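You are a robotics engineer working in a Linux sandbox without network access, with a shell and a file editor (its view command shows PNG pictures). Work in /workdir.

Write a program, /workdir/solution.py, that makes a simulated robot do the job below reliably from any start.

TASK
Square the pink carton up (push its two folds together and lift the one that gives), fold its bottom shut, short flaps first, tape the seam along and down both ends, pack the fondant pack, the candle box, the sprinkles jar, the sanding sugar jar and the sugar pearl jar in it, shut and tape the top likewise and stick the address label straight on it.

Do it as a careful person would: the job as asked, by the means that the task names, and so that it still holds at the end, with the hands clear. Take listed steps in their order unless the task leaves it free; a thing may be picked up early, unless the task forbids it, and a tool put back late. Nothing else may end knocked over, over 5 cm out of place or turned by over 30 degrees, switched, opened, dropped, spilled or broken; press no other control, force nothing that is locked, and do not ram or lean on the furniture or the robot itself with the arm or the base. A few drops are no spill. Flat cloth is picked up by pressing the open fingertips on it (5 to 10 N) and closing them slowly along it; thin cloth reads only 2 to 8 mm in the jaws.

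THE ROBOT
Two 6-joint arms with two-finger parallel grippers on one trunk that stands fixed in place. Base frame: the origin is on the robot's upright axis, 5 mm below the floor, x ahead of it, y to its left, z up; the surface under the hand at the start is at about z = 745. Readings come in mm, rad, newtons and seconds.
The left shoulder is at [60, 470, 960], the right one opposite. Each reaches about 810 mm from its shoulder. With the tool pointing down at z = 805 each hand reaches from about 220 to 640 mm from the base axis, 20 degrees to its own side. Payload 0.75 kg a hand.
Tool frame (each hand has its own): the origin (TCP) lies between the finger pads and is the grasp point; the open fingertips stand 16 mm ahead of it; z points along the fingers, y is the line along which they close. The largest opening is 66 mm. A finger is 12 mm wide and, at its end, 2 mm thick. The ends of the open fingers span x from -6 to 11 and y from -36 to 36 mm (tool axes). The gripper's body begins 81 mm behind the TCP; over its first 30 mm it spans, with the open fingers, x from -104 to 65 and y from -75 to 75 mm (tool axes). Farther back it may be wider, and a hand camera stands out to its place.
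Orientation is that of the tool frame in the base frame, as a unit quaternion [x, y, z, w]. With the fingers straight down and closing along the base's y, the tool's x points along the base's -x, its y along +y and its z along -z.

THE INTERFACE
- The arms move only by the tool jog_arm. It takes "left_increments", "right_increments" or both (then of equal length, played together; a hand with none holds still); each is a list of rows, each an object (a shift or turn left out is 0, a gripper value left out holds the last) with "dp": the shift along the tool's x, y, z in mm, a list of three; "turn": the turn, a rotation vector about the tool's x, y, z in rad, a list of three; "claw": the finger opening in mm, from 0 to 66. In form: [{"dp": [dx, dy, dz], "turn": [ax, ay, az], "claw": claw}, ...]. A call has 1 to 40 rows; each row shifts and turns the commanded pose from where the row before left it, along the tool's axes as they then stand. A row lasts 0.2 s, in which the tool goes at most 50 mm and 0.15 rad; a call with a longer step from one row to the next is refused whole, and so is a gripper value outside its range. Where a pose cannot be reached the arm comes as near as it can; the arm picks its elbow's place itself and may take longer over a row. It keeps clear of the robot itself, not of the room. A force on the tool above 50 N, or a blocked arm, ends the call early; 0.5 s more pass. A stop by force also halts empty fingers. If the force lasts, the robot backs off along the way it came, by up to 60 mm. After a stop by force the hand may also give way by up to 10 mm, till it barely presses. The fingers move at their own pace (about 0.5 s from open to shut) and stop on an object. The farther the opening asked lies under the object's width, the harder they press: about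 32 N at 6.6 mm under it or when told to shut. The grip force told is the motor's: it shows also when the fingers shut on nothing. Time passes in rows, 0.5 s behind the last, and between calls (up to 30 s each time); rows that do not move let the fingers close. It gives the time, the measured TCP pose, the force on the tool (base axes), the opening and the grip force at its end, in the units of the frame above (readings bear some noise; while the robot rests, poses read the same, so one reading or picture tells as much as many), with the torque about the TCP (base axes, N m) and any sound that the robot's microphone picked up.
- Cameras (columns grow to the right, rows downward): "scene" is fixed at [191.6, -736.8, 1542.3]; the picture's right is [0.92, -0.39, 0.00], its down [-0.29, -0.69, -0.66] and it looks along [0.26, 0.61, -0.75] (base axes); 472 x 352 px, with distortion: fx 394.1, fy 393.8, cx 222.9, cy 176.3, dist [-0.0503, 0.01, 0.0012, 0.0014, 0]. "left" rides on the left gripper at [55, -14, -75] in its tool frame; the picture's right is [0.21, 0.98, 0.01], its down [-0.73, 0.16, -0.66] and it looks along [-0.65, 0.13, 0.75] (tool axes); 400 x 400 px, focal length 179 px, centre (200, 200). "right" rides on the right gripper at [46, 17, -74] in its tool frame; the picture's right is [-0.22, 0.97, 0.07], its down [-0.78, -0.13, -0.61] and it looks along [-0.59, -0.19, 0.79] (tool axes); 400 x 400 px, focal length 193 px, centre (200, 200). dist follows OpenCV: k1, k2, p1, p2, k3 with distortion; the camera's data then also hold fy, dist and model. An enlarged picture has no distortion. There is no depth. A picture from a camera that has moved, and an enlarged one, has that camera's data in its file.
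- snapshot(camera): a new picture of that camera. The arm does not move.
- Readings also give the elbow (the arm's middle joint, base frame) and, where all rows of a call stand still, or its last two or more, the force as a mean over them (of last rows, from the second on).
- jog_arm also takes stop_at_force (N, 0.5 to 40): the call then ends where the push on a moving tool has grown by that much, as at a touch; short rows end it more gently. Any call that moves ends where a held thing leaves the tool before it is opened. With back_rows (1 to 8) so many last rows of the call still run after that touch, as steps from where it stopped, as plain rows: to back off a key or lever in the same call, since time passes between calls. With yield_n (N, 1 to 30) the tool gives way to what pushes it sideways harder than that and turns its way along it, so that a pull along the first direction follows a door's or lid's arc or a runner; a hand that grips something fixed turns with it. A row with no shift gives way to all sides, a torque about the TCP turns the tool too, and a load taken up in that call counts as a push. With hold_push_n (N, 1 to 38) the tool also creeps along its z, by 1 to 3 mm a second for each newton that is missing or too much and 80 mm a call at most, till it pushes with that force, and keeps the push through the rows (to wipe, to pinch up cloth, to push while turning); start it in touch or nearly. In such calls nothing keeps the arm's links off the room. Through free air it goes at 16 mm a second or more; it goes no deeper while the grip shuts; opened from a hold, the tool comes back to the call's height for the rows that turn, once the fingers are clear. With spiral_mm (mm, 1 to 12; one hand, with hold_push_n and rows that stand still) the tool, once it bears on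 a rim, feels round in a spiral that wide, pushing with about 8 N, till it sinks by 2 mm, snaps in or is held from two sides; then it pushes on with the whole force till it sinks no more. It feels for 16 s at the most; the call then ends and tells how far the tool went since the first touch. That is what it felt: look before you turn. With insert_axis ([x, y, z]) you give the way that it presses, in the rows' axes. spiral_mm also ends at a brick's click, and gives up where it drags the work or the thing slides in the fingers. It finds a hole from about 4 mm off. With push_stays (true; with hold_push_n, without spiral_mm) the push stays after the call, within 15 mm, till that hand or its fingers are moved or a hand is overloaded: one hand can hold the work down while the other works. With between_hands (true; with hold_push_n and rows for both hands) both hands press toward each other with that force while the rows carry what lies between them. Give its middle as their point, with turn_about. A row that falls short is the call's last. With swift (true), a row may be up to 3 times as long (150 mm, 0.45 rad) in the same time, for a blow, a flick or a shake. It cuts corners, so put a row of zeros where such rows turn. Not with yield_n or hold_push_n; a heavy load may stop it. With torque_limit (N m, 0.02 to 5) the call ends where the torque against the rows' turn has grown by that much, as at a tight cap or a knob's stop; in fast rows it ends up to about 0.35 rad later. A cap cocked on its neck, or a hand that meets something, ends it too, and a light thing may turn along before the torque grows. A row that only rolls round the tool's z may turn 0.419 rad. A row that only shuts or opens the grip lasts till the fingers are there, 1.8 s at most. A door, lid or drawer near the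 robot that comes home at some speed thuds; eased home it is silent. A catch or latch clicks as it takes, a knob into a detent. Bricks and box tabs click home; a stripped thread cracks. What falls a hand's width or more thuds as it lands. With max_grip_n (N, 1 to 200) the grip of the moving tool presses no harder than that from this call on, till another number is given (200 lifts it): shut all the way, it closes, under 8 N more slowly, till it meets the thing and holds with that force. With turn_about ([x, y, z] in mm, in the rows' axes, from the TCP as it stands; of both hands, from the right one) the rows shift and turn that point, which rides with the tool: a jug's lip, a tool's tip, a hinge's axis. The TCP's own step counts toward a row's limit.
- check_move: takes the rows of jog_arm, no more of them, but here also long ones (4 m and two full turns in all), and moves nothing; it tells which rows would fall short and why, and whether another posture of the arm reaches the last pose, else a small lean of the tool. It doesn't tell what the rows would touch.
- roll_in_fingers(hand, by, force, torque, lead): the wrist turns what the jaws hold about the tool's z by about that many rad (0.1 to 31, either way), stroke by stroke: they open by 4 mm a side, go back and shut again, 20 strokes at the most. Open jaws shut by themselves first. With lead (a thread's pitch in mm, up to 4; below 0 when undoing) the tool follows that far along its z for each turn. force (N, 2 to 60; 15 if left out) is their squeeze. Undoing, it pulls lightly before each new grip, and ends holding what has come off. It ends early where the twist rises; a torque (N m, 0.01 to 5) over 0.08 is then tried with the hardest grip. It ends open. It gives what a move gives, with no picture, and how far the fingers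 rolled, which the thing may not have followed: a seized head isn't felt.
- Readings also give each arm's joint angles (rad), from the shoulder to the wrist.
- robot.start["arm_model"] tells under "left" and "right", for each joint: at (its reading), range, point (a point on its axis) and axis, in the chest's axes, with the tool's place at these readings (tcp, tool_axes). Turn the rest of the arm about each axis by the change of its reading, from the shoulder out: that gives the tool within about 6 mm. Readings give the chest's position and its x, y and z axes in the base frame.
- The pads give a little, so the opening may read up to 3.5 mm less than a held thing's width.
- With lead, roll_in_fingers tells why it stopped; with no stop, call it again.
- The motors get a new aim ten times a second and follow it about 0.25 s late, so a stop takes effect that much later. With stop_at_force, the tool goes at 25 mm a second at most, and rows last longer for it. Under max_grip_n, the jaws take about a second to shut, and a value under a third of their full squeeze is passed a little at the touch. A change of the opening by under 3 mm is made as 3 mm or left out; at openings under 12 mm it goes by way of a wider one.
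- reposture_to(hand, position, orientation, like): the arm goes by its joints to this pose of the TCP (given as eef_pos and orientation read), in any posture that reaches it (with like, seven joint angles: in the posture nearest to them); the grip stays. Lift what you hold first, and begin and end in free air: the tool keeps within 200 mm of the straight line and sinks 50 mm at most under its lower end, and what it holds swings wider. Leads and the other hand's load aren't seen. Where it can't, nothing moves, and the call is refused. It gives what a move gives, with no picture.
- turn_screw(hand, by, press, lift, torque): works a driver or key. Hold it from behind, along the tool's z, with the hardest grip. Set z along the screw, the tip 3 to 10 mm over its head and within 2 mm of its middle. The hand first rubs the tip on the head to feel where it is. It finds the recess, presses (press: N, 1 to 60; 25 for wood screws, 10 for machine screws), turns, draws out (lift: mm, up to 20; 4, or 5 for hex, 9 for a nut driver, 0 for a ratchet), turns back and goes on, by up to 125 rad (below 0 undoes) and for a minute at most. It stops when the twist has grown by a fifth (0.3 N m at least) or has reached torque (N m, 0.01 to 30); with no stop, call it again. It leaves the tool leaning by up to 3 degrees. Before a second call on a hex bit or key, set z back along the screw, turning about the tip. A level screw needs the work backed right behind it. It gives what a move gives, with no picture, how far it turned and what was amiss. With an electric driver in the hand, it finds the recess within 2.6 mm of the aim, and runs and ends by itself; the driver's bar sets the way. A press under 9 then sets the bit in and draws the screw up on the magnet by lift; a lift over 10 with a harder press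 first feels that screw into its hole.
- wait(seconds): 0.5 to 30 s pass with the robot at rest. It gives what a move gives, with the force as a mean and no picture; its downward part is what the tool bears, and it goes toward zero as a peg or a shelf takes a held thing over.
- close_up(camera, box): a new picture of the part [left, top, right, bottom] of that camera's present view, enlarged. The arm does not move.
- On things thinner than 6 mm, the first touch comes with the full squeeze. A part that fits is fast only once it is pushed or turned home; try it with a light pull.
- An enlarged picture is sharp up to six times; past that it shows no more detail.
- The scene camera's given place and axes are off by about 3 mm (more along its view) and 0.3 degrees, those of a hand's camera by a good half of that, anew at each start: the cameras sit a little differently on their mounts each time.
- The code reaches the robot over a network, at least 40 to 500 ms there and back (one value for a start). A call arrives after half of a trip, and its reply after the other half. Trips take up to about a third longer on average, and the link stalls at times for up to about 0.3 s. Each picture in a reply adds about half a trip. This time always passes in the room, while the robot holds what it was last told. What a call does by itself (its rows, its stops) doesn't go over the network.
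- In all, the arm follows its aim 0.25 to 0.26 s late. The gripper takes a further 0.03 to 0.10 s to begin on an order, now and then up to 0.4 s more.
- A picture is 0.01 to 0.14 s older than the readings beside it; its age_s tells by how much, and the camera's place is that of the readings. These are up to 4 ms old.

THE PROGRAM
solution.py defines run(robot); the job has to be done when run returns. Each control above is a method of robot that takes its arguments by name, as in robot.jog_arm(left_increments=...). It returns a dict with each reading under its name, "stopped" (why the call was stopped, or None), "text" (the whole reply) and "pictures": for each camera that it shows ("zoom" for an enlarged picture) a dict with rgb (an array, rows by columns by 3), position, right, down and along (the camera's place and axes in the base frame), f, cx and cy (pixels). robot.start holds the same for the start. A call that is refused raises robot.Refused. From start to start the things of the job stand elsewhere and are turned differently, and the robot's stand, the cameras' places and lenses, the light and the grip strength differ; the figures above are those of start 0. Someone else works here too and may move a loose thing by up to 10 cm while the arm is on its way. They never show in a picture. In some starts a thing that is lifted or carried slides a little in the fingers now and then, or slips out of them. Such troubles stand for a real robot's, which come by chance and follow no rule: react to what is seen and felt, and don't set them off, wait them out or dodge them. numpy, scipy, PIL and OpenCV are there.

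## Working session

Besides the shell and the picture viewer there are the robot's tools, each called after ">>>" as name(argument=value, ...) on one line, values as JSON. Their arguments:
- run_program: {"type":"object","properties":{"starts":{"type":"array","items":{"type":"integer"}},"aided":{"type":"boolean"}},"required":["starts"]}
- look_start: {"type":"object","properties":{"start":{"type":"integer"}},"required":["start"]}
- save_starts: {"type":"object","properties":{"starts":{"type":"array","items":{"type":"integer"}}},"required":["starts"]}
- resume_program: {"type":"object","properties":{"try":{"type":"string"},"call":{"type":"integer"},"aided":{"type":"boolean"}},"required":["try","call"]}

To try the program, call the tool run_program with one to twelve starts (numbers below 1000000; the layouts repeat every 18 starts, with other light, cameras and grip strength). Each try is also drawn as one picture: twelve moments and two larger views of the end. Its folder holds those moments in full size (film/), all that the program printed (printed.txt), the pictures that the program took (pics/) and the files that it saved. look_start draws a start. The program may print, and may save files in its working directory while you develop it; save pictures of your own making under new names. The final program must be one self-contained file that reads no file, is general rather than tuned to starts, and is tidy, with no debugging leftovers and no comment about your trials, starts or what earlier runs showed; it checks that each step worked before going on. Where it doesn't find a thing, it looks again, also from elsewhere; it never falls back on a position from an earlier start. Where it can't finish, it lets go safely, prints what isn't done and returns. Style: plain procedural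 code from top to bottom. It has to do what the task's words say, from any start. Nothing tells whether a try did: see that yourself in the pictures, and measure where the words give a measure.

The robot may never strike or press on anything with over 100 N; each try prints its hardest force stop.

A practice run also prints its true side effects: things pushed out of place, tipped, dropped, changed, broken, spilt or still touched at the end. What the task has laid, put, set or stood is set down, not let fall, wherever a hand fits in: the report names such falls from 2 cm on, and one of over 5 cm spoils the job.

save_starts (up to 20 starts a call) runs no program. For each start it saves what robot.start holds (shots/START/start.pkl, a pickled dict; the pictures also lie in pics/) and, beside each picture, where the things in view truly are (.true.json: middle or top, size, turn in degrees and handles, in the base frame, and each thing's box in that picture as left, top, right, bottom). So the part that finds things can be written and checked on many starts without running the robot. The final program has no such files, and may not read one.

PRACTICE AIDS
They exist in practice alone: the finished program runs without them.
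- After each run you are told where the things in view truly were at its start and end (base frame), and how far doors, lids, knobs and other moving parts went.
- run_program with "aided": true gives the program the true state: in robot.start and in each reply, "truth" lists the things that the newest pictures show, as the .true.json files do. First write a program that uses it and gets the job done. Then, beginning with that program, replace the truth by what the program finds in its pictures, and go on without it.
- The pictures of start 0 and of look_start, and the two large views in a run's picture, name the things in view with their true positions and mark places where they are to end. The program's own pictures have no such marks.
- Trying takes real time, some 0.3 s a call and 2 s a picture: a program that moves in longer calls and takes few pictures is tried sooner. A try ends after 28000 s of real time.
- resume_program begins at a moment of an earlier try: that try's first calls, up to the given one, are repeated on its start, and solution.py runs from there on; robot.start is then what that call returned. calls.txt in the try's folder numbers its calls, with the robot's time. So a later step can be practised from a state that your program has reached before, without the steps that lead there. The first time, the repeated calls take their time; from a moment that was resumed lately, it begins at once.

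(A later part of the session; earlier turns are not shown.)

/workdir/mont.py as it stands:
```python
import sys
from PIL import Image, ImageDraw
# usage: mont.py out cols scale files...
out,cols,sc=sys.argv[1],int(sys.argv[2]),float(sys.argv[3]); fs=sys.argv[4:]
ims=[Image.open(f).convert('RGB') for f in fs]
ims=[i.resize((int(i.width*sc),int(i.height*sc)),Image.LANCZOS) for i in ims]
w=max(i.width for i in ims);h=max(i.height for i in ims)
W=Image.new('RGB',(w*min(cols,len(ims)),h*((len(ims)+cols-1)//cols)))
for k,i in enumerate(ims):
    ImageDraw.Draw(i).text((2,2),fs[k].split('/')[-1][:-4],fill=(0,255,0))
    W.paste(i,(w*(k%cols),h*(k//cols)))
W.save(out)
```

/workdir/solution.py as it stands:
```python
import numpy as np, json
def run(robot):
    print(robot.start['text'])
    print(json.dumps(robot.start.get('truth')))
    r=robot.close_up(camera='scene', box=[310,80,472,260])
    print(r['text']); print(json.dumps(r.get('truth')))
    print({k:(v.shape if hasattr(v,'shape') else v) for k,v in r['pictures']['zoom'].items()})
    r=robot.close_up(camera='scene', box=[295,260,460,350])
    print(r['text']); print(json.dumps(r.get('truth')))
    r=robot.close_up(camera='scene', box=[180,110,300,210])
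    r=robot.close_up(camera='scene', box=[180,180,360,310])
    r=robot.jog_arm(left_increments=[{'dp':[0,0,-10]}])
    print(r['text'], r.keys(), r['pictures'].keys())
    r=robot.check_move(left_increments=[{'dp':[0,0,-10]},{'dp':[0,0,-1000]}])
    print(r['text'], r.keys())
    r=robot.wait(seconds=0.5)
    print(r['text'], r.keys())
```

View /workdir/tmp/a.png

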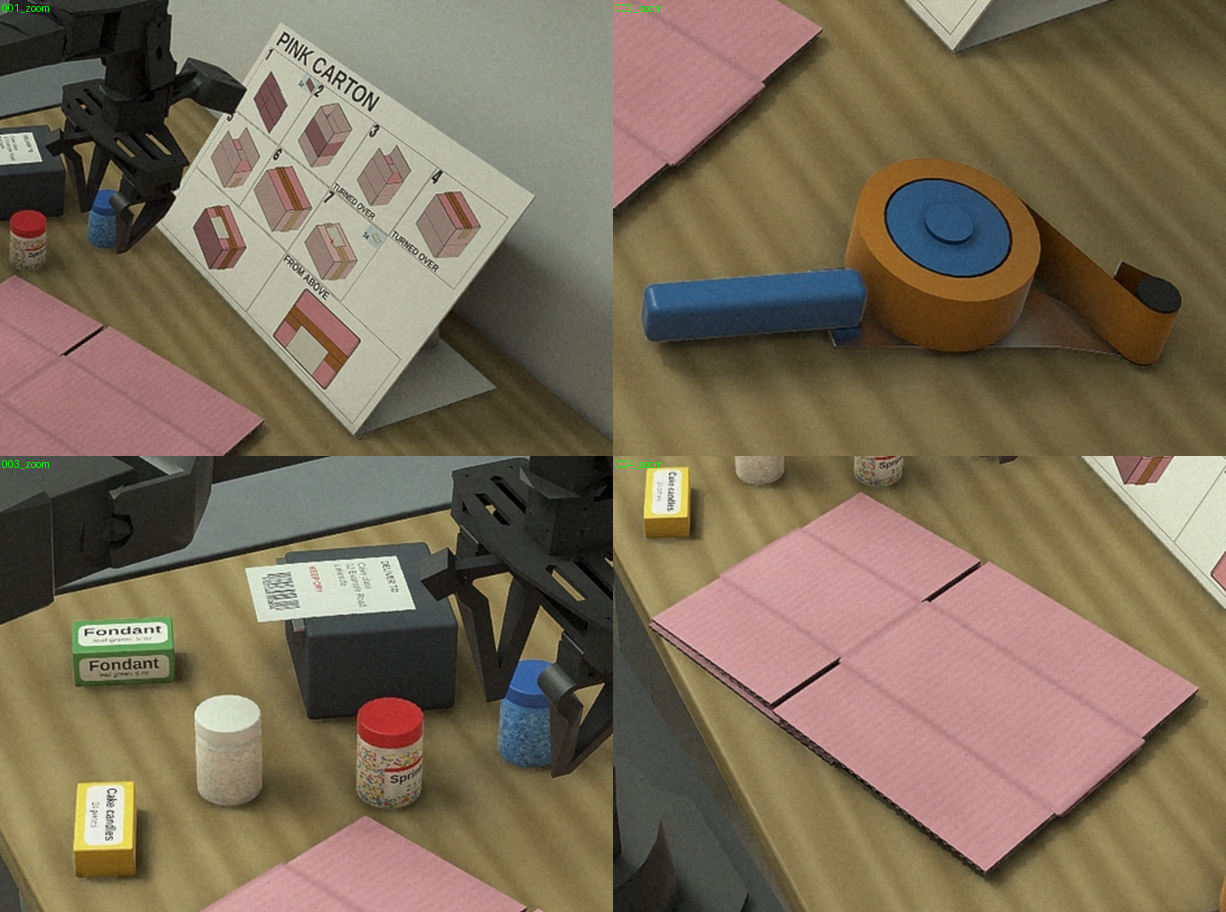

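View /workdir/runs/002_start11/film.png

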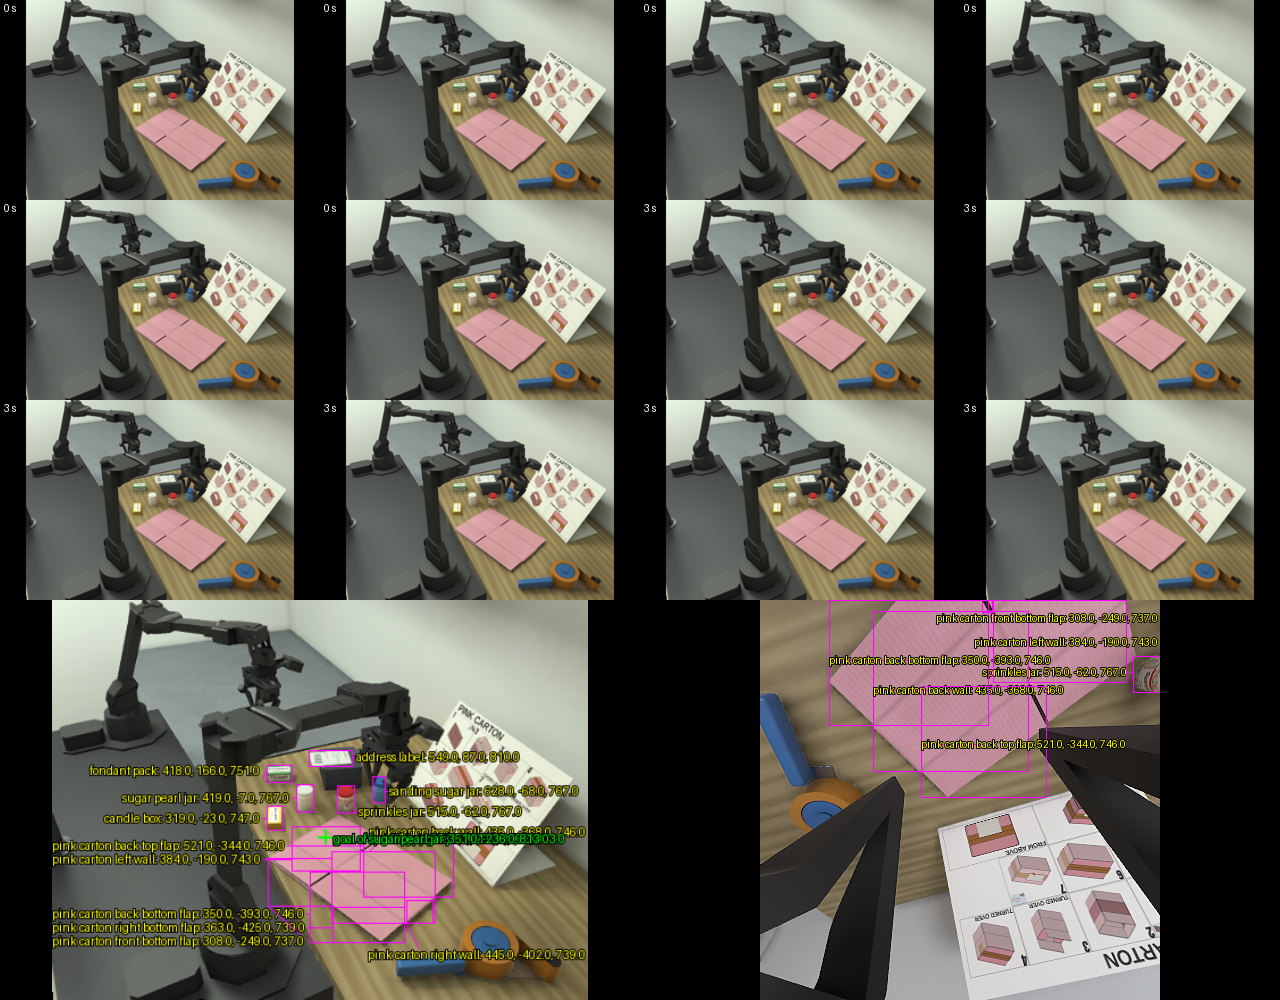

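```bash
cd /workdir; mkdir -p src; cat > src/dev0.py <<'E'
import numpy as np, json, pickle, cv2
from scipy.spatial.transform import Rotation as Rot
LOG=open('log.txt','w')
np.set_printoptions(precision=1,suppress=True,linewidth=200)
def log(*a):
    print(*a,file=LOG); LOG.flush()
def pose(r,h): return np.array(r[h+'_eef_pos']), Rot.from_quat(r[h+'_orientation']).as_matrix()
def unit(v):
    v=np.array(v,float); return v/np.linalg.norm(v)
def frame(z,y):
    z=unit(z); y=np.array(y,float); y=unit(y-z*(y@z)); return np.column_stack([np.cross(y,z),y,z])
def rows(p0,R0,p1,R1,v=30,w=0.12,n=None):
    rv=Rot.from_matrix(R0.T@R1).as_rotvec()
    n=n or int(max(1,np.ceil(np.linalg.norm(p1-p0)/v),np.ceil(np.linalg.norm(rv)/w)))
    out=[];R=R0
    for i in range(n):
        out.append({'dp':[float(x) for x in R.T@(p1-p0)/n],'turn':[float(x) for x in rv/n]})
        R=R@Rot.from_rotvec(rv/n).as_matrix()
    return out
E
cat src/dev0.py - > solution.py <<'E'
def run(robot):
    import os; log(os.getcwd())
    r=robot.start; h='right'
    p,R=pose(r,h)
    def rep(tag):
        q,Q=pose(r,h); log(tag,r['time'],r['stopped'],'cmd',p,'err',q-p,np.degrees(Rot.from_matrix(Q@R.T).as_rotvec()),r[h+'_wrist_force'],r[h+'_joint angles'])
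    def go(p1,R1,**k):
        nonlocal p,R,r
        p1=np.array(p1,float)
        r=robot.jog_arm(right_increments=rows(p,R,p1,R1),**k); p,R=p1,R1; rep('go')
    D=frame([0,0,-1],[0,1,0])
    go([500,-300,1000],D)
    for i in range(3): go(p,R)
    go([520,-250,1020],D)
    s=robot.snapshot(camera='right')
    go([520,-250,1050],frame([0.25,0,-1],[0,1,0]))
    s=robot.snapshot(camera='right')
    robot.close_up(camera='right',box=[100,100,300,300])
    go([300,-600,950],D)
    s=robot.snapshot(camera='right'); log(json.dumps(s['truth']))
    go([450,-620,880],frame([-0.6,0,-1],[0,1,0]))
    s=robot.snapshot(camera='right'); log(json.dumps(s['truth']))
    go([450,-450,850],frame([0,0,-1],[1,0,0]))
    s=robot.snapshot(camera='right'); log(json.dumps(s['truth']))
    go([560,-500,800],frame([0,-0.3,-1],[1,0,0]))
    s=robot.snapshot(camera='right'); log(json.dumps(s['truth']))
    for i in range(3): go(p,R)
    go([560,-500,800],frame([0,0,-1],[1,0,0]))
    go([560,-500,700],R,stop_at_force=8); log(r['text'])
    for i in range(2): go(p,R)
    go(p+[0,0,50],R)
    robot.close_up(camera='scene', box=[395,290,465,340])
E
```

```text
(no output)
```

>>> run_program(starts=[11], aided=true)

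```text
start 11: the program ran to its end; ended at 29 s after 26 calls; force stops 0; side effects: none; picture: runs/003_start11/film.png
truly, at the start (base frame, mm): pink carton middle [394.0, -224.0, 737.0], turned -74.0 degrees; fondant pack middle [418.0, 166.0, 751.0], turned -23.0 degrees; pink carton inside top [351.0, -236.0, 813.0], turned -74.0 degrees; candle box middle [319.0, -23.0, 747.0], turned -115.0 degrees; sprinkles jar middle [515.0, -62.0, 767.0], turned 27.0 degrees; sanding sugar jar middle [628.0, -68.0, 767.0], turned 148.0 degrees; sugar pearl jar middle [419.0, -7.0, 767.0], turned 147.0 degrees; address label middle [549.0, 87.0, 810.0], turned -110.0 degrees; pink carton back wall middle [435.0, -368.0, 746.0], turned to 178.0 degrees (shut 90.0, open 0.0); pink carton back bottom flap middle [350.0, -393.0, 746.0], turned to 0.0 degrees (shut 90.0, open 0.0); pink carton right wall middle [445.0, -402.0, 739.0], turned to 2.0 degrees (shut 90.0, open 0.0); pink carton right bottom flap middle [363.0, -425.0, 739.0], turned to -0.0 degrees (shut 90.0, open 0.0); pink carton back top flap middle [521.0, -344.0, 746.0], turned to 0.0 degrees (shut 90.0, open 0.0); pink carton front bottom flap middle [308.0, -249.0, 737.0], turned to 0.0 degrees (shut 90.0, open 0.0); pink carton left wall middle [384.0, -190.0, 743.0], turned to 2.0 degrees (shut 90.0, open 0.0); label feeder middle [574.0, 78.0, 772.0], turned -110.0 degrees
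truly, at the end (base frame, mm): pink carton middle [394.0, -224.0, 737.0], turned -74.0 degrees; fondant pack middle [418.0, 166.0, 751.0], turned -23.0 degrees; pink carton inside top [351.0, -236.0, 813.0], turned -74.0 degrees; candle box middle [319.0, -23.0, 747.0], turned -115.0 degrees; sprinkles jar middle [515.0, -62.0, 767.0], turned 27.0 degrees; sanding sugar jar middle [628.0, -68.0, 767.0], turned 148.0 degrees; sugar pearl jar middle [419.0, -7.0, 767.0], turned 147.0 degrees; address label middle [549.0, 87.0, 810.0], turned -110.0 degrees; pink carton right top flap middle [526.0, -379.0, 739.0], turned to -0.0 degrees (shut 90.0, open 0.0); pink carton right wall middle [445.0, -402.0, 739.0], turned to 2.0 degrees (shut 90.0, open 0.0); blue tape gun middle [472.0, -631.0, 764.0], turned -23.0 degrees; pink carton back top flap middle [521.0, -344.0, 746.0], turned to 0.0 degrees (shut 90.0, open 0.0); pink carton back wall middle [435.0, -368.0, 746.0], turned to 178.0 degrees (shut 90.0, open 0.0); pink carton right bottom flap middle [363.0, -425.0, 739.0], turned to -0.0 degrees (shut 90.0, open 0.0); pink carton back bottom flap middle [350.0, -393.0, 746.0], turned to 0.0 degrees (shut 90.0, open 0.0); leaflet middle [776.0, -294.0, 868.0], turned -96.0 degrees
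truly, parts that move: pink carton back wall turns from 90 (shut) to 0 (open) degrees: 178 at the start, 178 to 178 on the way, 178 at the end; pink carton back bottom flap turns from 90 (shut) to 0 (open) degrees: 0 at the start, 0 to 0 on the way, 0 at the end; pink carton right wall turns from 90 (shut) to 0 (open) degrees: 2 at the start, 2 to 2 on the way, 2 at the end; pink carton right bottom flap turns from 90 (shut) to 0 (open) degrees: -0 at the start, -0 to -0 on the way, -0 at the end; pink carton back top flap turns from 90 (shut) to 0 (open) degrees: 0 at the start, 0 to 0 on the way, 0 at the end; pink carton front bottom flap turns from 90 (shut) to 0 (open) degrees: 0 at the start, 0 to 0 on the way, 0 at the end; pink carton left wall turns from 90 (shut) to 0 (open) degrees: 2 at the start, 2 to 2 on the way, 2 at the end; pink carton front top flap turns from 90 (shut) to 0 (open) degrees: 0 at the start, 0 to 0 on the way, 0 at the end
```

```bash
cd /workdir; d=$(ls -d runs/* | tail -1); ls $d $d/pics; cut -c1-220 $d/log.txt; grep -o '{"name": "[a-z ]*tape[^}]*}' $d/log.txt | head; python3 mont.py tmp/a.png 4 1 $d/pics/00[1-9]*.png
```

```text
runs/003_start11:
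calls.txt
film
film.png
log.txt
pics
printed.txt
solution.py

runs/003_start11/pics:
000_left.json
000_left.png
000_right.json
000_right.png
000_scene.json
000_scene.png
007_right.json
007_right.png
009_right.json
009_right.png
010_zoom.json
010_zoom.png
013_right.json
013_right.png
015_right.json
015_right.png
018_right.json
018_right.png
020_right.json
020_right.png
031_zoom.json
031_zoom.png
/workdir/runs/003_start11
go 1.4 None cmd [ 500. -300. 1000.] err [-1.7 -2.5 -0.1] [-0.3  0.5 -0.2] [-11.9, -4.6, -5.0] [0.367, 0.4, 0.0, 1.216, -0.002, 1.536, 0.368]
go 2.3 None cmd [ 500. -300. 1000.] err [-1.  -1.9  0.3] [-0.3  0.5 -0.2] [-11.8, -6.8, -3.4] [0.367, 0.401, 0.0, 1.211, -0.002, 1.538, 0.368]
go 3.1 None cmd [ 500. -300. 1000.] err [-1.  -1.9  0.3] [-0.3  0.5 -0.2] [-13.0, -5.5, -3.4] [0.367, 0.401, 0.0, 1.211, -0.002, 1.538, 0.368]
go 4.0 None cmd [ 500. -300. 1000.] err [-1.  -1.9  0.3] [-0.3  0.5 -0.2] [-12.7, -6.2, -3.9] [0.367, 0.401, 0.0, 1.211, -0.002, 1.538, 0.368]
go 5.2 None cmd [ 520. -250. 1020.] err [-0.2 -0.2  0.5] [-0.3  0.3  0. ] [-13.8, -7.9, -5.9] [0.447, 0.581, 0.0, 0.848, -0.002, 1.723, 0.447]
go 6.7 None cmd [ 520. -250. 1050.] err [ 3.6 -0.5 -7.3] [-0.5  0.9 -0.1] [15.4, 7.3, 6.2] [0.487, 0.412, 0.0, 1.072, -0.113, 1.461, 0.487]
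go 10.8 None cmd [ 300. -600.  950.] err [2.4 1.4 1.7] [ 0.6 -0.8 -0.2] [4.6, -1.5, 2.5] [-0.499, -0.211, 0.0, 2.173, 0.016, 1.173, -0.503]
[{"name": "pink carton", "centre": [394.0, -224.0, 737.0], "size": [220.0, 101.0, 4.0], "yaw": -74.0, "tilt": 0, "foot_top_z": [735.0, 738.0]}, {"name": "fondant pack", "centre": [418.0, 166.0, 751.0], "size": [75.0, 45.
go 12.9 None cmd [ 450. -620.  880.] err [-2.5  1.8 -2.1] [ 0.8 -0.2  0. ] [-12.2, 3.9, 0.0] [-0.298, 0.668, 0.0, 1.274, -0.14, 1.717, -0.288]
[{"name": "pink carton", "centre": [394.0, -224.0, 737.0], "size": [220.0, 101.0, 4.0], "yaw": -74.0, "tilt": 0, "foot_top_z": [735.0, 738.0]}, {"name": "fondant pack", "centre": [418.0, 166.0, 751.0], "size": [75.0, 45.
go 16.5 None cmd [ 450. -450.  850.] err [ 1.3  0.7 -3.4] [0.5 0.8 0.2] [9.8, -0.8, -2.8] [0.049, 0.33, 0.0, 1.878, 0.012, 0.948, 1.611]
[{"name": "pink carton", "centre": [394.0, -224.0, 737.0], "size": [220.0, 101.0, 4.0], "yaw": -74.0, "tilt": 0, "foot_top_z": [735.0, 738.0]}, {"name": "fondant pack", "centre": [418.0, 166.0, 751.0], "size": [75.0, 45.
go 18.4 None cmd [ 560. -500.  800.] err [-2.7 -0.7  1. ] [ 0.7  0.5 -0.2] [-12.2, -1.5, 0.9] [0.049, 0.717, 0.0, 1.393, -0.318, 1.077, 1.78]
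[{"name": "pink carton", "centre": [394.0, -224.0, 737.0], "size": [220.0, 101.0, 4.0], "yaw": -74.0, "tilt": 0, "foot_top_z": [735.0, 738.0]}, {"name": "fondant pack", "centre": [418.0, 166.0, 751.0], "size": [75.0, 45.
go 19.5 None cmd [ 560. -500.  800.] err [-2.3 -0.8  0.8] [ 0.5  0.5 -0.2] [-13.1, -2.5, 2.8] [0.049, 0.721, 0.0, 1.389, -0.321, 1.079, 1.782]
go 20.3 None cmd [ 560. -500.  800.] err [-2.3 -0.8  0.8] [ 0.5  0.5 -0.2] [-13.7, -1.1, 2.4] [0.049, 0.721, 0.0, 1.389, -0.321, 1.079, 1.782]
go 21.2 None cmd [ 560. -500.  800.] err [-2.3 -0.8  0.8] [ 0.5  0.5 -0.2] [-13.1, -2.2, 2.8] [0.049, 0.721, 0.0, 1.389, -0.321, 1.079, 1.782]
go 22.5 None cmd [ 560. -500.  800.] err [-3.8  3.5 -6.1] [0.2 1.1 0.2] [-7.0, 0.7, -1.4] [-0.054, 0.719, 0.0, 1.386, 0.003, 1.056, 1.513]
go 25.6 stopped in row 3 (right hand): the force on the tool changed by as much as was asked; the commanded pose now lies on the row's line, as far along as the tool got cmd [ 560. -500.  700.] err [ 0.3  3.7 51. ] [0.4 
time: 25.6
left_eef_pos: [345.6, 74.2, 999.4]
left_orientation: [0.001, 1.0, 0.01, -0.005]
left_wrist_force: [3.1, -1.7, 1.5]
left_moment: [0.04, 0.11, -0.02]
left_gripper_width: 66.0
left_grip_force: 0.0
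left_joint angles: [0.946, 0.485, 0.0, 1.08, -0.002, 1.599, 0.944]
left_elbow: [173.0, 313.9, 1198.0]
right_eef_pos: [560.3, -496.3, 751.0]
right_orientation: [0.707, 0.708, 0.0, -0.005]
right_wrist_force: [-0.1, 0.9, 2.0]
right_moment: [0.0, 0.04, -0.04]
right_gripper_width: 65.8
right_grip_force: 0.0
right_joint angles: [-0.054, 0.806, 0.0, 1.382, 0.009, 0.958, 1.51]
right_elbow: [317.1, -484.0, 1125.1]
right joints allow a turn about the tool's z of: [1.571, -4.538]
chest position: [0.1, 0.2, 960.0]
chest axes: [[1.0, 0.0, 0.0001], [0.0, 1.0, -0.0001], [-0.0001, 0.0001, 1.0]]
stopped in row 3 (right hand): the force on the tool changed by as much as was asked; the commanded pose now lies on the row's line, as far along as the tool got
go 26.5 None cmd [ 560. -500.  700.] err [ 0.2  3.8 51. ] [0.4 0.4 0. ] [-1.6, 1.2, 1.7] [-0.054, 0.806, 0.0, 1.382, 0.009, 0.96, 1.51]
go 27.4 None cmd [ 560. -500.  700.] err [ 0.2  3.8 51. ] [0.4 0.4 0. ] [-1.8, 1.0, 0.9] [-0.054, 0.806, 0.0, 1.382, 0.009, 0.96, 1.51]
go 28.4 None cmd [ 560. -500.  750.] err [-5.3  3.9 40.6] [0.5 1.6 0.2] [0.1, 1.8, -4.8] [-0.056, 0.728, 0.0, 1.382, 0.009, 1.061, 1.508]
{"name": "blue tape gun", "centre": [472.0, -631.0, 764.0], "size": [307.0, 125.0, 58.0], "yaw": -23.0, "tilt": 0, "foot_top_z": [735.0, 793.0], "handles": [[380.0, -610.0, 764.0]]}
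{"name": "blue tape gun", "centre": [472.0, -631.0, 764.0], "size": [307.0, 125.0, 58.0], "yaw": -23.0, "tilt": 0, "foot_top_z": [735.0, 793.0], "handles": [[380.0, -610.0, 764.0]]}
{"name": "blue tape gun", "centre": [472.0, -631.0, 764.0], "size": [307.0, 125.0, 58.0], "yaw": -23.0, "tilt": 0, "foot_top_z": [735.0, 793.0], "handles": [[380.0, -610.0, 764.0]]}
{"name": "blue tape gun", "centre": [472.0, -631.0, 764.0], "size": [307.0, 125.0, 58.0], "yaw": -23.0, "tilt": 0, "foot_top_z": [735.0, 793.0], "handles": [[380.0, -610.0, 764.0]]}
```

View /workdir/tmp/a.png

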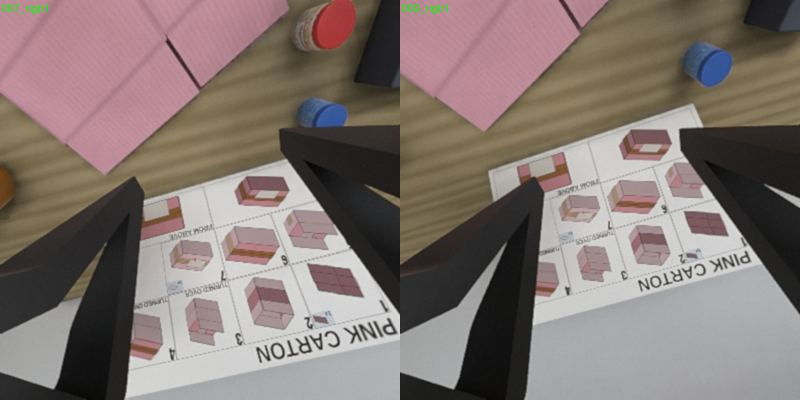

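```bash
cd /workdir; d=$(ls -d runs/* | tail -1); python3 mont.py tmp/a.png 3 1.1 $d/pics/0[1-9]*.png; grep -o '{"name": "leaflet[^}]*}' $d/log.txt | head -1
```

```text
{"name": "leaflet", "centre": [776.0, -294.0, 868.0], "size": [420.0, 193.0, 265.0], "yaw": -96.0, "tilt": 0, "foot_top_z": [735.0, 1000.0]}
```

View /workdir/tmp/a.png

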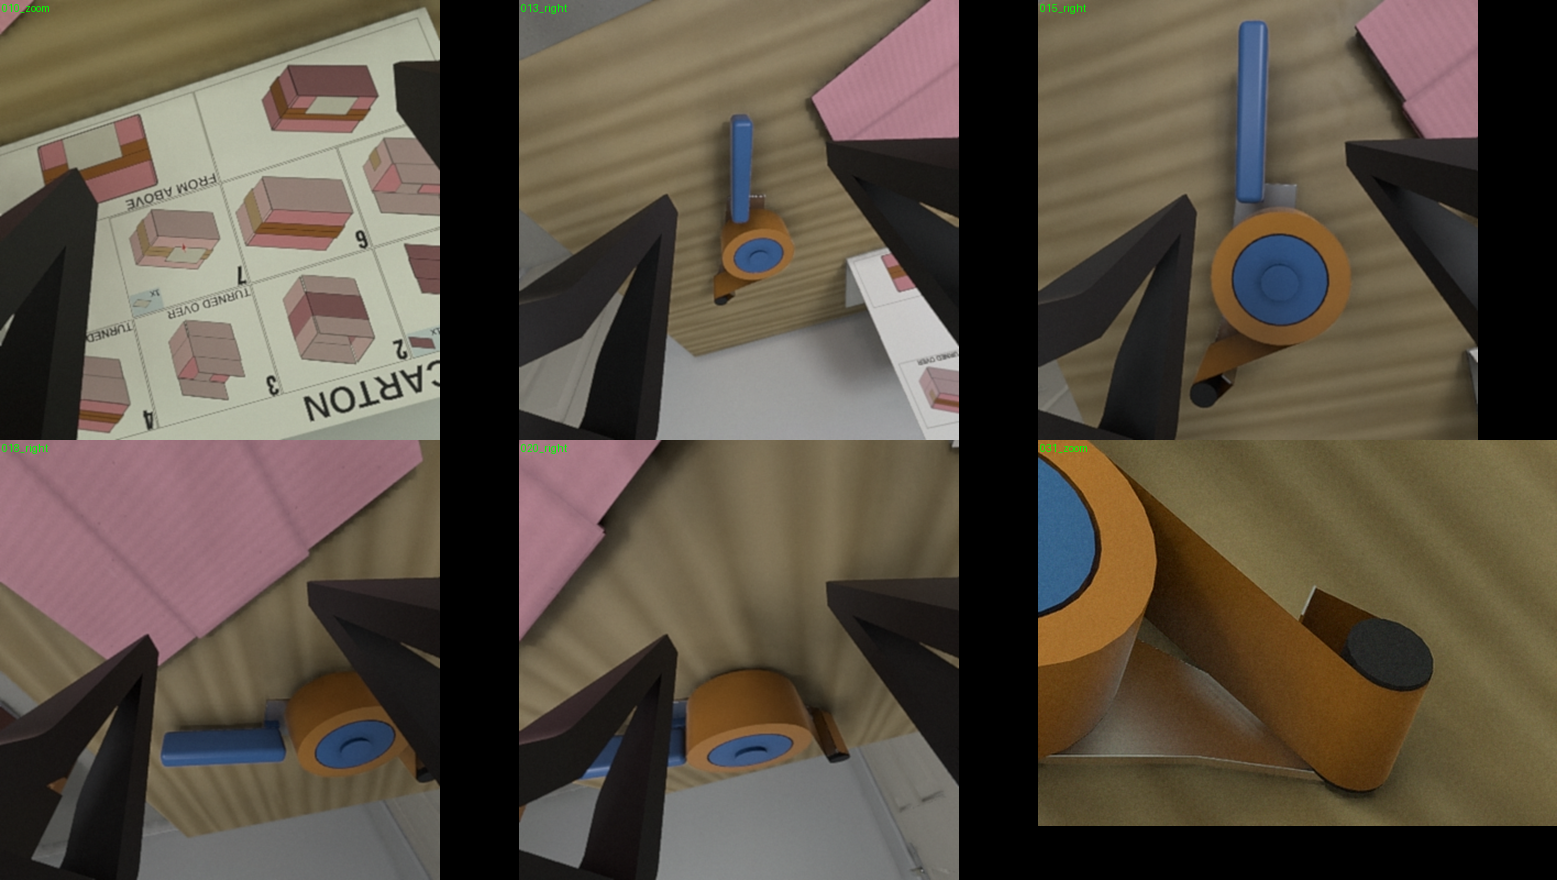

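```bash
cd /workdir; cat > src/base.py <<'E'
import cv2
import numpy as np
from scipy.optimize import least_squares
from scipy.spatial.transform import Rotation

HANDS = ("left", "right")
SIDE = {"left": 1.0, "right": -1.0}
UP = np.array([0.0, 0.0, 1.0])
TIP = 16.0              # the fingertips stand this far ahead of the TCP

S = {}                  # what is known so far: the robot, its last reading, the commanded poses, the things


class Failed(Exception):
    """A step did not work and could not be put right."""


# ---------------------------------------------------------------- geometry

def vec(*v):
    return np.array(v, float)


def unit(v):
    return np.asarray(v, float) / np.linalg.norm(v)


def heading(deg):
    return vec(np.cos(np.radians(deg)), np.sin(np.radians(deg)), 0)


def bearing(v):
    return np.degrees(np.arctan2(v[1], v[0]))


def wrap(deg, period=360.0):
    return (deg + period / 2) % period - period / 2


def spin(axis, deg):
    return Rotation.from_rotvec(unit(axis) * np.radians(deg)).as_matrix()


def rotvec(R):
    return Rotation.from_matrix(R).as_rotvec()


def rotmat(v):
    return Rotation.from_rotvec(v).as_matrix()


def aim(z, y=None, x=None):
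    """Tool axes with the fingers along z, and the tool's y or x as near as can be to the one given."""
    z = unit(z)
    y = unit(np.cross(z, x)) if y is None else unit(y - z * np.dot(y, z))
    return np.column_stack([np.cross(y, z), y, z])


# ---------------------------------------------------------------- the arms

UPPER_ARM, FOREARM, HAND = 305.85, 300.0, 199.7
ELBOW_SET = np.arctan2(59.55, 300.0)
LOW = vec(-3.054, -1.815, 0.035, -3.054, -1.832, -3.054)
HIGH = vec(3.054, 1.221, 3.106, 3.054, 2.199, 3.054)
MIRROR = np.diag([1.0, -1.0, 1.0])
TOOL_AT_ZERO = np.array([[0.0, 0, 1], [0, 1, 0], [-1, 0, 0]])


def about(i, rad):
    c, s = np.cos(rad), np.sin(rad)
    R = np.eye(3)
    j, k = (i + 1) % 3, (i + 2) % 3
    R[j, j], R[j, k], R[k, j], R[k, k] = c, -s, s, c
    return R


def arm_points(hand, q):
    """Elbow, wrist, TCP and tool axes at the six joint angles q."""
    R = about(2, q[0]) @ about(1, q[1])
    elbow = vec(60, -470, 960) + R @ vec(59.55, 0, 300)
    R = R @ about(1, q[2] - np.pi / 2)
    wrist = elbow + FOREARM * R[:, 0]
    R = R @ about(0, q[3]) @ about(1, q[4]) @ about(0, q[5])
    M = MIRROR if hand == "left" else np.eye(3)
    return M @ elbow, M @ wrist, M @ (wrist + HAND * R[:, 0]), M @ R @ TOOL_AT_ZERO @ M


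def joints_for(hand, p, R, near):
    """The joint angles nearest to `near` for a pose, whatever their range; None beyond the arm's length."""
    if hand == "left":
        p, R = MIRROR @ p, MIRROR @ R @ MIRROR
    w = p - HAND * R[:, 2] - vec(60, -470, 960)
    out, far = np.hypot(w[0], w[1]), np.linalg.norm(w)
    if not 120 < far < UPPER_ARM + FOREARM - 1:
        return None
    lift = np.arccos((UPPER_ARM ** 2 + far ** 2 - FOREARM ** 2) / (2 * UPPER_ARM * far))
    bend = np.arccos((far ** 2 - UPPER_ARM ** 2 - FOREARM ** 2) / (2 * UPPER_ARM * FOREARM))
    q = [np.arctan2(w[1], w[0]), np.arctan2(out, w[2]) - lift - ELBOW_SET, bend + ELBOW_SET]
    W = (about(2, q[0]) @ about(1, q[1] + q[2] - np.pi / 2)).T @ R @ TOOL_AT_ZERO.T
    ways = []
    for s in (1, -1):
        way = vec(*q, np.arctan2(s * W[1, 0], -s * W[2, 0]), s * np.arccos(np.clip(W[0, 0], -1, 1)),
                  np.arctan2(s * W[0, 1], s * W[0, 2]))
        ways.append(near + wrap(way - near, 2 * np.pi))
    return min(ways, key=lambda way: np.abs(way - near).sum())


def joint_room(q):
    return -1.0 if q is None else min((q - LOW).min(), (HIGH - q).min())


def joints(hand):
    return np.delete(np.array(S["reading"][hand + "_joint angles"], float), 2)


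def pose(hand):
    r = S["reading"]
    return np.array(r[hand + "_eef_pos"], float), Rotation.from_quat(r[hand + "_orientation"]).as_matrix()


def force(hand):
    return np.array(S["reading"][hand + "_wrist_force"], float)


def opening(hand):
    return S["reading"][hand + "_gripper_width"]


def steps(starts, paths, speed, turn):
    """Cut the hands' paths, way point by way point and in time with each other, into poses one row apart."""
    at = dict(starts)
    out = {hand: [] for hand in paths}
    for i in range(max(len(path) for path in paths.values())):
        goal = {hand: path[min(i, len(path) - 1)] for hand, path in paths.items()}
        twist = {hand: rotvec(at[hand][1].T @ goal[hand][1]) for hand in paths}
        n = int(np.ceil(max(max(np.linalg.norm(goal[h][0] - at[h][0]) / (0.2 * speed),
                                np.linalg.norm(twist[h]) / turn, 1) for h in paths)))
        for hand in paths:
            p, R = at[hand]
            out[hand] += [(p + (goal[hand][0] - p) * k / n, R @ rotmat(twist[hand] * k / n), *goal[hand][2:])
                          for k in range(1, n + 1)]
            at[hand] = goal[hand][:2]
    return out


def jog(paths, speed=150, turn=0.14, **options):
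    """Send the commanded poses through way points (position, axes[, opening]). Gives why it stopped, or None."""
    poses = steps(S["command"], paths, speed, turn)
    for first in range(0, len(next(iter(poses.values()))), 40):
        rows, passed = {}, {}
        for hand in paths:
            passed[hand] = [S["command"][hand]] + [way[:2] for way in poses[hand][first:first + 40]]
            rows[hand + "_increments"] = [
                {"dp": (R.T @ (way[0] - p)).tolist(), "turn": rotvec(R.T @ way[1]).tolist(),
                 **({"claw": float(way[2])} if len(way) > 2 else {})}
                for (p, R), way in zip(passed[hand], poses[hand][first:first + 40])]
        S["reading"] = S["robot"].jog_arm(**rows, **options)
        stopped = S["reading"]["stopped"]
        for hand in paths:
            S["command"][hand] = stopping_place(hand, passed[hand], stopped) if stopped else passed[hand][-1]
        if stopped:
            return stopped
    return None


def stopping_place(hand, passed, why):
    """Where a stop has left the commanded pose: on the rows' line as far as the tool got, or else at the tool."""
    p, R = pose(hand)
    if "row's line" not in why:
        return p, R
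    places = []
    for (p0, R0), (p1, R1) in zip(passed, passed[1:]):
        t = np.clip(np.dot(p - p0, p1 - p0) / max(np.dot(p1 - p0, p1 - p0), 1e-9), 0, 1)
        places.append((p0 + t * (p1 - p0), R0 @ rotmat(t * rotvec(R0.T @ R1))))
    return min(places, key=lambda place: np.linalg.norm(place[0] - p))


def begin(robot):
    S.update(robot=robot, reading=robot.start)
    S["command"] = {hand: pose(hand) for hand in HANDS}
E
cat > src/dev.py <<'E'

# ================================================================ practice harness
import json, pickle, copy, os, time as _time
np.set_printoptions(precision=1,suppress=True,linewidth=200)
_LOG=open('log.txt','a')
def log(*a):
    print(*a,file=_LOG); _LOG.flush()
TR={}
class Dev:
    def __init__(s,robot,n=0):
        s.r=robot; s.n=n; s.start=robot.start; s.Refused=robot.Refused; s.take(robot.start); s.rec=open('rec.pkl','ab')
    def take(s,r):
        if r.get('truth'):
            for t in r['truth']: t['n']=s.n; TR[t['name'].replace('pink carton ','')]=t
    def __getattr__(s,name):
        f=getattr(s.r,name)
        def g(**k):
            r=f(**k); s.n+=1; s.take(r)
            d={a:b for a,b in r.items() if a not in('pictures',)}
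            d['pics']={c:{a:b for a,b in p.items() if a!='rgb'} for c,p in r.get('pictures',{}).items()}
            for c,p in r.get('pictures',{}).items():
                cv2.imwrite(f'p{s.n:04d}.png',p['rgb'][:,:,::-1])
            pickle.dump((s.n,name,{a:b for a,b in k.items() if 'incre' not in a},d,copy.deepcopy(S.get('command'))),s.rec); s.rec.flush()
            extra=[l for l in r.get('text','').split('\n') if l and not l.startswith(('time','left_','right_','chest','left joints','right joints'))]
            if extra and name not in('snapshot','close_up'): log(f'  [{s.n}]',' | '.join(extra)[:260])
            return r
        return g
def mark(tag):
    n=S['robot'].n
    pickle.dump((n,{k:v for k,v in S.items() if k!='robot'},TR),open(f'state_{tag}.pkl','wb'))
    log('MARK',tag,'call',n,'t',S['reading']['time'],_time.strftime('%H:%M:%S'))
def dev_begin(robot,run=None,tag=None):
    if run is None:
        begin(Dev(robot)); return
    import glob
    n,st,tr=pickle.load(open(glob.glob(f'/workdir/runs/{run:03d}_*/state_{tag}.pkl')[0],'rb'))
    TR.update(tr); S.update(st); S['robot']=Dev(robot,n)
    if 'left_eef_pos' in robot.start: S['reading']=robot.start
def rep(tag=''):
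    s=f"[{S['robot'].n}] {tag} t={S['reading']['time']}"
    for h in HANDS:
        s+=f" | {h[0]} p{pose(h)[0]} e{pose(h)[0]-S['command'][h][0]} F{force(h)} w{opening(h)}"
    log(s)
def _proj(c,P):
    d=np.asarray(P,float)-c['position']; z=d@c['along']
    return np.array([c['cx']+c['f']*(d@c['right'])/z,c['cy']+c['f']*(d@c['down'])/z]),c['f']/z
def peek(P,half=220,tag=''):
    if 'devcam' not in S: S['devcam']={k:v for k,v in S['robot'].snapshot(camera='scene')['pictures']['scene'].items() if k!='rgb'}
    (u,v),k=_proj(S['devcam'],P); w=min(half*k,235); h=w*0.745
    u=np.clip(u,w,472-w); v=np.clip(v,h,352-h)
    S['robot'].close_up(camera='scene',box=[int(u-w),int(v-h),int(u+w),int(v+h)])
    tell(tag)
def tell(tag=''):
    n=S['robot'].n
    s=' '.join(f"{''.join(w[0] for w in k.split())}={t['now']:.0f}" for k,t in sorted(TR.items(),key=lambda e:e[0].split()[::-1]) if 'now' in t and t['n']==n)
    for k in ('pink carton','inside','blue tape gun'):
        t=TR.get(k)
        if t and t['n']==n: s+=f" {k[-6:]}:{np.array(t.get('centre',t.get('top'))).astype(int)} y{t['yaw']:.0f} t{t.get('tilt')}"
    log(f'[{n}] {tag} TRUE',s)
E
cat > mk.sh <<'E'
#!/bin/bash
# usage: mk.sh parts... < experiment
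cd /workdir; (for p in "$@"; do cat src/$p.py; done; cat src/dev.py; cat) > solution.py; python3 -m py_compile solution.py
E
cat > show.sh <<'E'
#!/bin/bash
# usage: show.sh cols scale [glob]
cd /workdir; d=$(ls -d runs/* | tail -1); echo $d; cut -c1-260 $d/log.txt; tail -5 $d/printed.txt | cut -c1-300; python3 mont.py tmp/a.png ${1:-3} ${2:-1} $d/${3:-p0*.png}
E
chmod +x mk.sh show.sh
python3 - <<'E'
exec(open('/workdir/src/base.py').read())
import pickle
for st in (0,3,7):
    s=pickle.load(open(f'/workdir/shots/{st}/start.pkl','rb')); S['reading']=s
    for h in HANDS:
        e,w,p,R=arm_points(h,joints(h)); P,Q=pose(h)
        print((p-P).round(1),np.degrees(rotvec(R.T@Q)).round(2),(joints_for(h,P,Q,joints(h))-joints(h)).round(3))
for st in range(18):
    s=pickle.load(open(f'/workdir/shots/{st}/start.pkl','rb')); S['reading']=s
    o=''
    for h in HANDS:
        P,Q=pose(h); c=s['pictures'][h]; o+=f"{(Q.T@(c['position']-P)).round(0)} {(Q.T@c['along']).round(2)} {c['f']} "
    print(st,o,s['pictures']['scene']['position'],s['pictures']['scene']['f'])
E
./mk.sh base <<'E'
def run(robot):
    dev_begin(robot)
    t=TR['inside']; a=heading(t['yaw']); b=np.cross(UP,a); T=t['top'][2]-78
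    C=vec(*t['top'][:2],T)+44.5*b; S.update(C=C,a=a,b=b,T=T); log(C,t['yaw'])
    RL=aim(-UP+0.15*a,y=b); RR=aim(-UP-0.8*a,y=-b)
    def tip(p,R): return p-TIP*R[:,2]
    jog({'left':[(tip(C-130*a+110*UP,RL),RL,0),(tip(C-130*a+30*UP,RL),RL,40)],'right':[(tip(C+285*a+130*UP,RR),RR,0),(tip(C+285*a+30*UP,RR),RR,40)]})
    rep(); peek(C+60*a+50*UP,300)
    for h in HANDS:
        p,R=S['command'][h]
        jog({h:[(p-40*UP,R)]},stop_at_force=8); rep(h)
        p,R=S['command'][h]
        jog({h:[(p+1*UP,R)]}); rep(h)
    mark('down')
    pl=S['command']['left'][0]; pr=S['command']['right'][0]
    jog({'left':[(pl+14*a,RL)],'right':[(pr-20*a,RR)]},speed=40); rep(); peek(C+60*a+50*UP,300)
    for d in (35,50,70):
        jog({'right':[(pr-d*a,RR)]},speed=40); rep(); peek(C+60*a+50*UP,300)
    mark('wedged')
E
```

```text
[-0.3  0.3  0.4] [-0.09 -0.03  0.06] [ 0.001  0.002 -0.002 -0.001  0.001 -0.   ]
[ 0.1  0.2 -0. ] [-0.03 -0.   -0.05] [-0.    -0.001  0.001  0.    -0.001 -0.001]
[0.  0.1 0.3] [-0.02 -0.03 -0.  ] [ 0.     0.     0.001 -0.001 -0.001  0.   ]
[-0.4  0.1 -0.3] [-0.02 -0.11 -0.06] [-0.    -0.    -0.    -0.001 -0.001 -0.001]
[-0.4 -0.  -0.5] [ 0.05 -0.12 -0.17] [-0.    -0.001 -0.001 -0.001 -0.001  0.003]
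[-0.2 -0.2 -0.4] [-0.02 -0.15 -0.06] [ 0.001 -0.001 -0.    -0.002 -0.001 -0.   ]
0 [ 55. -13. -75.] [-0.65  0.13  0.75] 178.8 [ 46.  18. -74.] [-0.59 -0.19  0.79] 192.6  [ 191.6 -736.8 1542.3] 394.1
1 [ 47. -13. -71.] [-0.58  0.16  0.8 ] 203.5 [ 55.   9. -72.] [-0.57 -0.17  0.81] 202.7  [ 159.9 -817.2 1387.3] 407.5
2 [ 46. -14. -72.] [-0.51  0.14  0.85] 194.1 [ 49.  17. -75.] [-0.57 -0.22  0.79] 173.5  [ 216.9  550.8 1591.6] 385.5
3 [ 48.  -9. -71.] [-0.52  0.07  0.85] 183.3 [ 52.  20. -73.] [-0.54 -0.18  0.82] 198.8  [ 281.  -783.5 1466.4] 431.0
4 [ 48. -16. -74.] [-0.55  0.14  0.82] 177.5 [ 48.  10. -72.] [-0.52 -0.08  0.85] 183.7  [ 170.2 -942.4 1805.3] 466.2
5 [ 50. -15. -73.] [-0.53  0.21  0.82] 174.8 [ 50.   9. -73.] [-0.54 -0.16  0.83] 206.0  [ 178.7 -916.1 1409.1] 430.7
6 [ 50.  -8. -72.] [-0.55  0.11  0.83] 205.4 [ 53.  14. -71.] [-0.57 -0.19  0.8 ] 185.9  [-413.4  572.9 1631.7] 461.5
7 [ 46. -14. -73.] [-0.53  0.21  0.82] 179.5 [ 51.  18. -74.] [-0.64 -0.12  0.76] 181.0  [ 230.4 -621.4 1624.1] 354.1
8 [ 48. -10. -73.] [-0.57  0.11  0.81] 169.5 [ 51.   9. -72.] [-0.53 -0.07  0.84] 184.1  [-152.1  537.5 1776.3] 448.0
9 [ 49. -14. -73.] [-0.59  0.19  0.79] 191.7 [ 52.  10. -71.] [-0.59 -0.15  0.79] 178.0  [ 259.  -473.3 1631.8] 360.3
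10 [ 49. -12. -72.] [-0.57  0.18  0.8 ] 182.1 [ 51.  15. -74.] [-0.58 -0.13  0.8 ] 186.7  [ 188.3 -778.2 1452.2] 388.3
11 [ 46. -15. -75.] [-0.55  0.17  0.82] 193.2 [ 48.   7. -72.] [-0.58 -0.13  0.81] 207.2  [  -86.2 -1061.7  1593.6] 457.0
12 [ 52.  -8. -73.] [-0.6   0.18  0.78] 206.2 [ 47.  13. -72.] [-0.55 -0.09  0.83] 179.9  [   81.6 -1102.8  2124.3] 452.5
13 [ 51.  -9. -69.] [-0.56  0.1   0.82] 208.0 [ 46.   7. -70.] [-0.56 -0.12  0.82] 189.7  [ 359.4 -864.5 1458.6] 390.8
14 [ 54. -10. -73.] [-0.64  0.12  0.76] 179.5 [ 45.  11. -71.] [-0.57 -0.1   0.81] 181.5  [ 230.2 -740.6 1444.3] 448.0
15 [ 46. -14. -73.] [-0.56  0.21  0.8 ] 200.4 [ 50.  19. -75.] [-0.63 -0.15  0.77] 191.1  [ 250.3  432.9 1629.6] 342.0
16 [ 46. -13. -74.] [-0.62  0.13  0.77] 195.5 [ 49.  14. -73.] [-0.53 -0.08  0.84] 171.6  [ 339.5 -860.9 1403.8] 381.2
17 [ 53.  -8. -71.] [-0.64  0.14  0.76] 190.2 [ 55.  20. -75.] [-0.57 -0.17  0.8 ] 176.1  [-180.7  667.8 1826.4] 461.5
```

>>> run_program(starts=[8], aided=true)

```text
start 8: the program ran to its end; ended at 20 s after 15 calls; force stops 0; side effects: none; picture: runs/004_start8/film.png
truly, at the start (base frame, mm): pink carton middle [528.0, -277.0, 745.0], turned -98.0 degrees; fondant pack middle [339.0, -40.0, 760.0], turned -94.0 degrees; pink carton inside top [484.0, -271.0, 821.0], turned -98.0 degrees; candle box middle [327.0, 94.0, 755.0], turned 73.0 degrees; sprinkles jar middle [426.0, 39.0, 780.0], turned 176.0 degrees; sanding sugar jar middle [406.0, -61.0, 780.0], turned -87.0 degrees; sugar pearl jar middle [475.0, 134.0, 780.0], turned 33.0 degrees; address label middle [574.0, -16.0, 818.0], turned -116.0 degrees; pink carton left bottom flap middle [448.0, -231.0, 751.0], turned to 0.0 degrees (shut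 90.0, open 0.0); pink carton front bottom flap middle [440.0, -265.0, 745.0], turned to 0.0 degrees (shut 90.0, open 0.0); pink carton back bottom flap middle [419.0, -413.0, 754.0], turned to 0.0 degrees (shut 90.0, open 0.0); pink carton left wall middle [533.0, -242.0, 751.0], turned to 2.0 degrees (shut 90.0, open 0.0); pink carton back wall middle [507.0, -426.0, 754.0], turned to 178.0 degrees (shut 90.0, open 0.0); pink carton left top flap middle [617.0, -254.0, 751.0], turned to 0.0 degrees (shut 90.0, open 0.0); pink carton front top flap middle [616.0, -289.0, 745.0], turned to 0.0 degrees (shut 90.0, open 0.0); pink carton back top flap middle [595.0, -438.0, 754.0], turned to 0.0 degrees (shut 90.0, open 0.0)
truly, at the end (base frame, mm): pink carton middle [528.0, -277.0, 745.0], turned -98.0 degrees; fondant pack middle [339.0, -40.0, 760.0], turned -94.0 degrees; pink carton inside top [484.0, -271.0, 821.0], turned -98.0 degrees; candle box middle [327.0, 94.0, 755.0], turned 73.0 degrees; sprinkles jar middle [426.0, 39.0, 780.0], turned 176.0 degrees; sanding sugar jar middle [406.0, -61.0, 780.0], turned -87.0 degrees; address label middle [574.0, -16.0, 818.0], turned -116.0 degrees; pink carton back wall middle [507.0, -426.0, 754.0], turned to 178.0 degrees (shut 90.0, open 0.0); pink carton back bottom flap middle [419.0, -413.0, 754.0], turned to 0.0 degrees (shut 90.0, open 0.0); pink carton right bottom flap middle [418.0, -449.0, 747.0], turned to -0.0 degrees (shut 90.0, open 0.0); label feeder middle [597.0, -27.0, 780.0], turned -116.0 degrees; pink carton back top flap middle [595.0, -438.0, 754.0], turned to 0.0 degrees (shut 90.0, open 0.0); pink carton front bottom flap middle [440.0, -265.0, 745.0], turned to 0.0 degrees (shut 90.0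, open 0.0); pink carton left wall middle [533.0, -242.0, 751.0], turned to 2.0 degrees (shut 90.0, open 0.0); pink carton left bottom flap middle [448.0, -231.0, 751.0], turned to 0.0 degrees (shut 90.0, open 0.0); pink carton front top flap middle [616.0, -289.0, 745.0], turned to 0.0 degrees (shut 90.0, open 0.0)
truly, parts that move: pink carton left bottom flap turns from 90 (shut) to 0 (open) degrees: 0 at the start, 0 to 0 on the way, 0 at the end; pink carton front bottom flap turns from 90 (shut) to 0 (open) degrees: 0 at the start, 0 to 0 on the way, 0 at the end; pink carton back bottom flap turns from 90 (shut) to 0 (open) degrees: 0 at the start, 0 to 0 on the way, 0 at the end; pink carton left wall turns from 90 (shut) to 0 (open) degrees: 2 at the start, 2 to 2 on the way, 2 at the end; pink carton back wall turns from 90 (shut) to 0 (open) degrees: 178 at the start, 178 to 178 on the way, 178 at the end; pink carton left top flap turns from 90 (shut) to 0 (open) degrees: 0 at the start, 0 to 0 on the way, 0 at the end; pink carton front top flap turns from 90 (shut) to 0 (open) degrees: 0 at the start, 0 to 0 on the way, 0 at the end; pink carton back top flap turns from 90 (shut) to 0 (open) degrees: 0 at the start, 0 to 0 on the way, 0 at the end
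```

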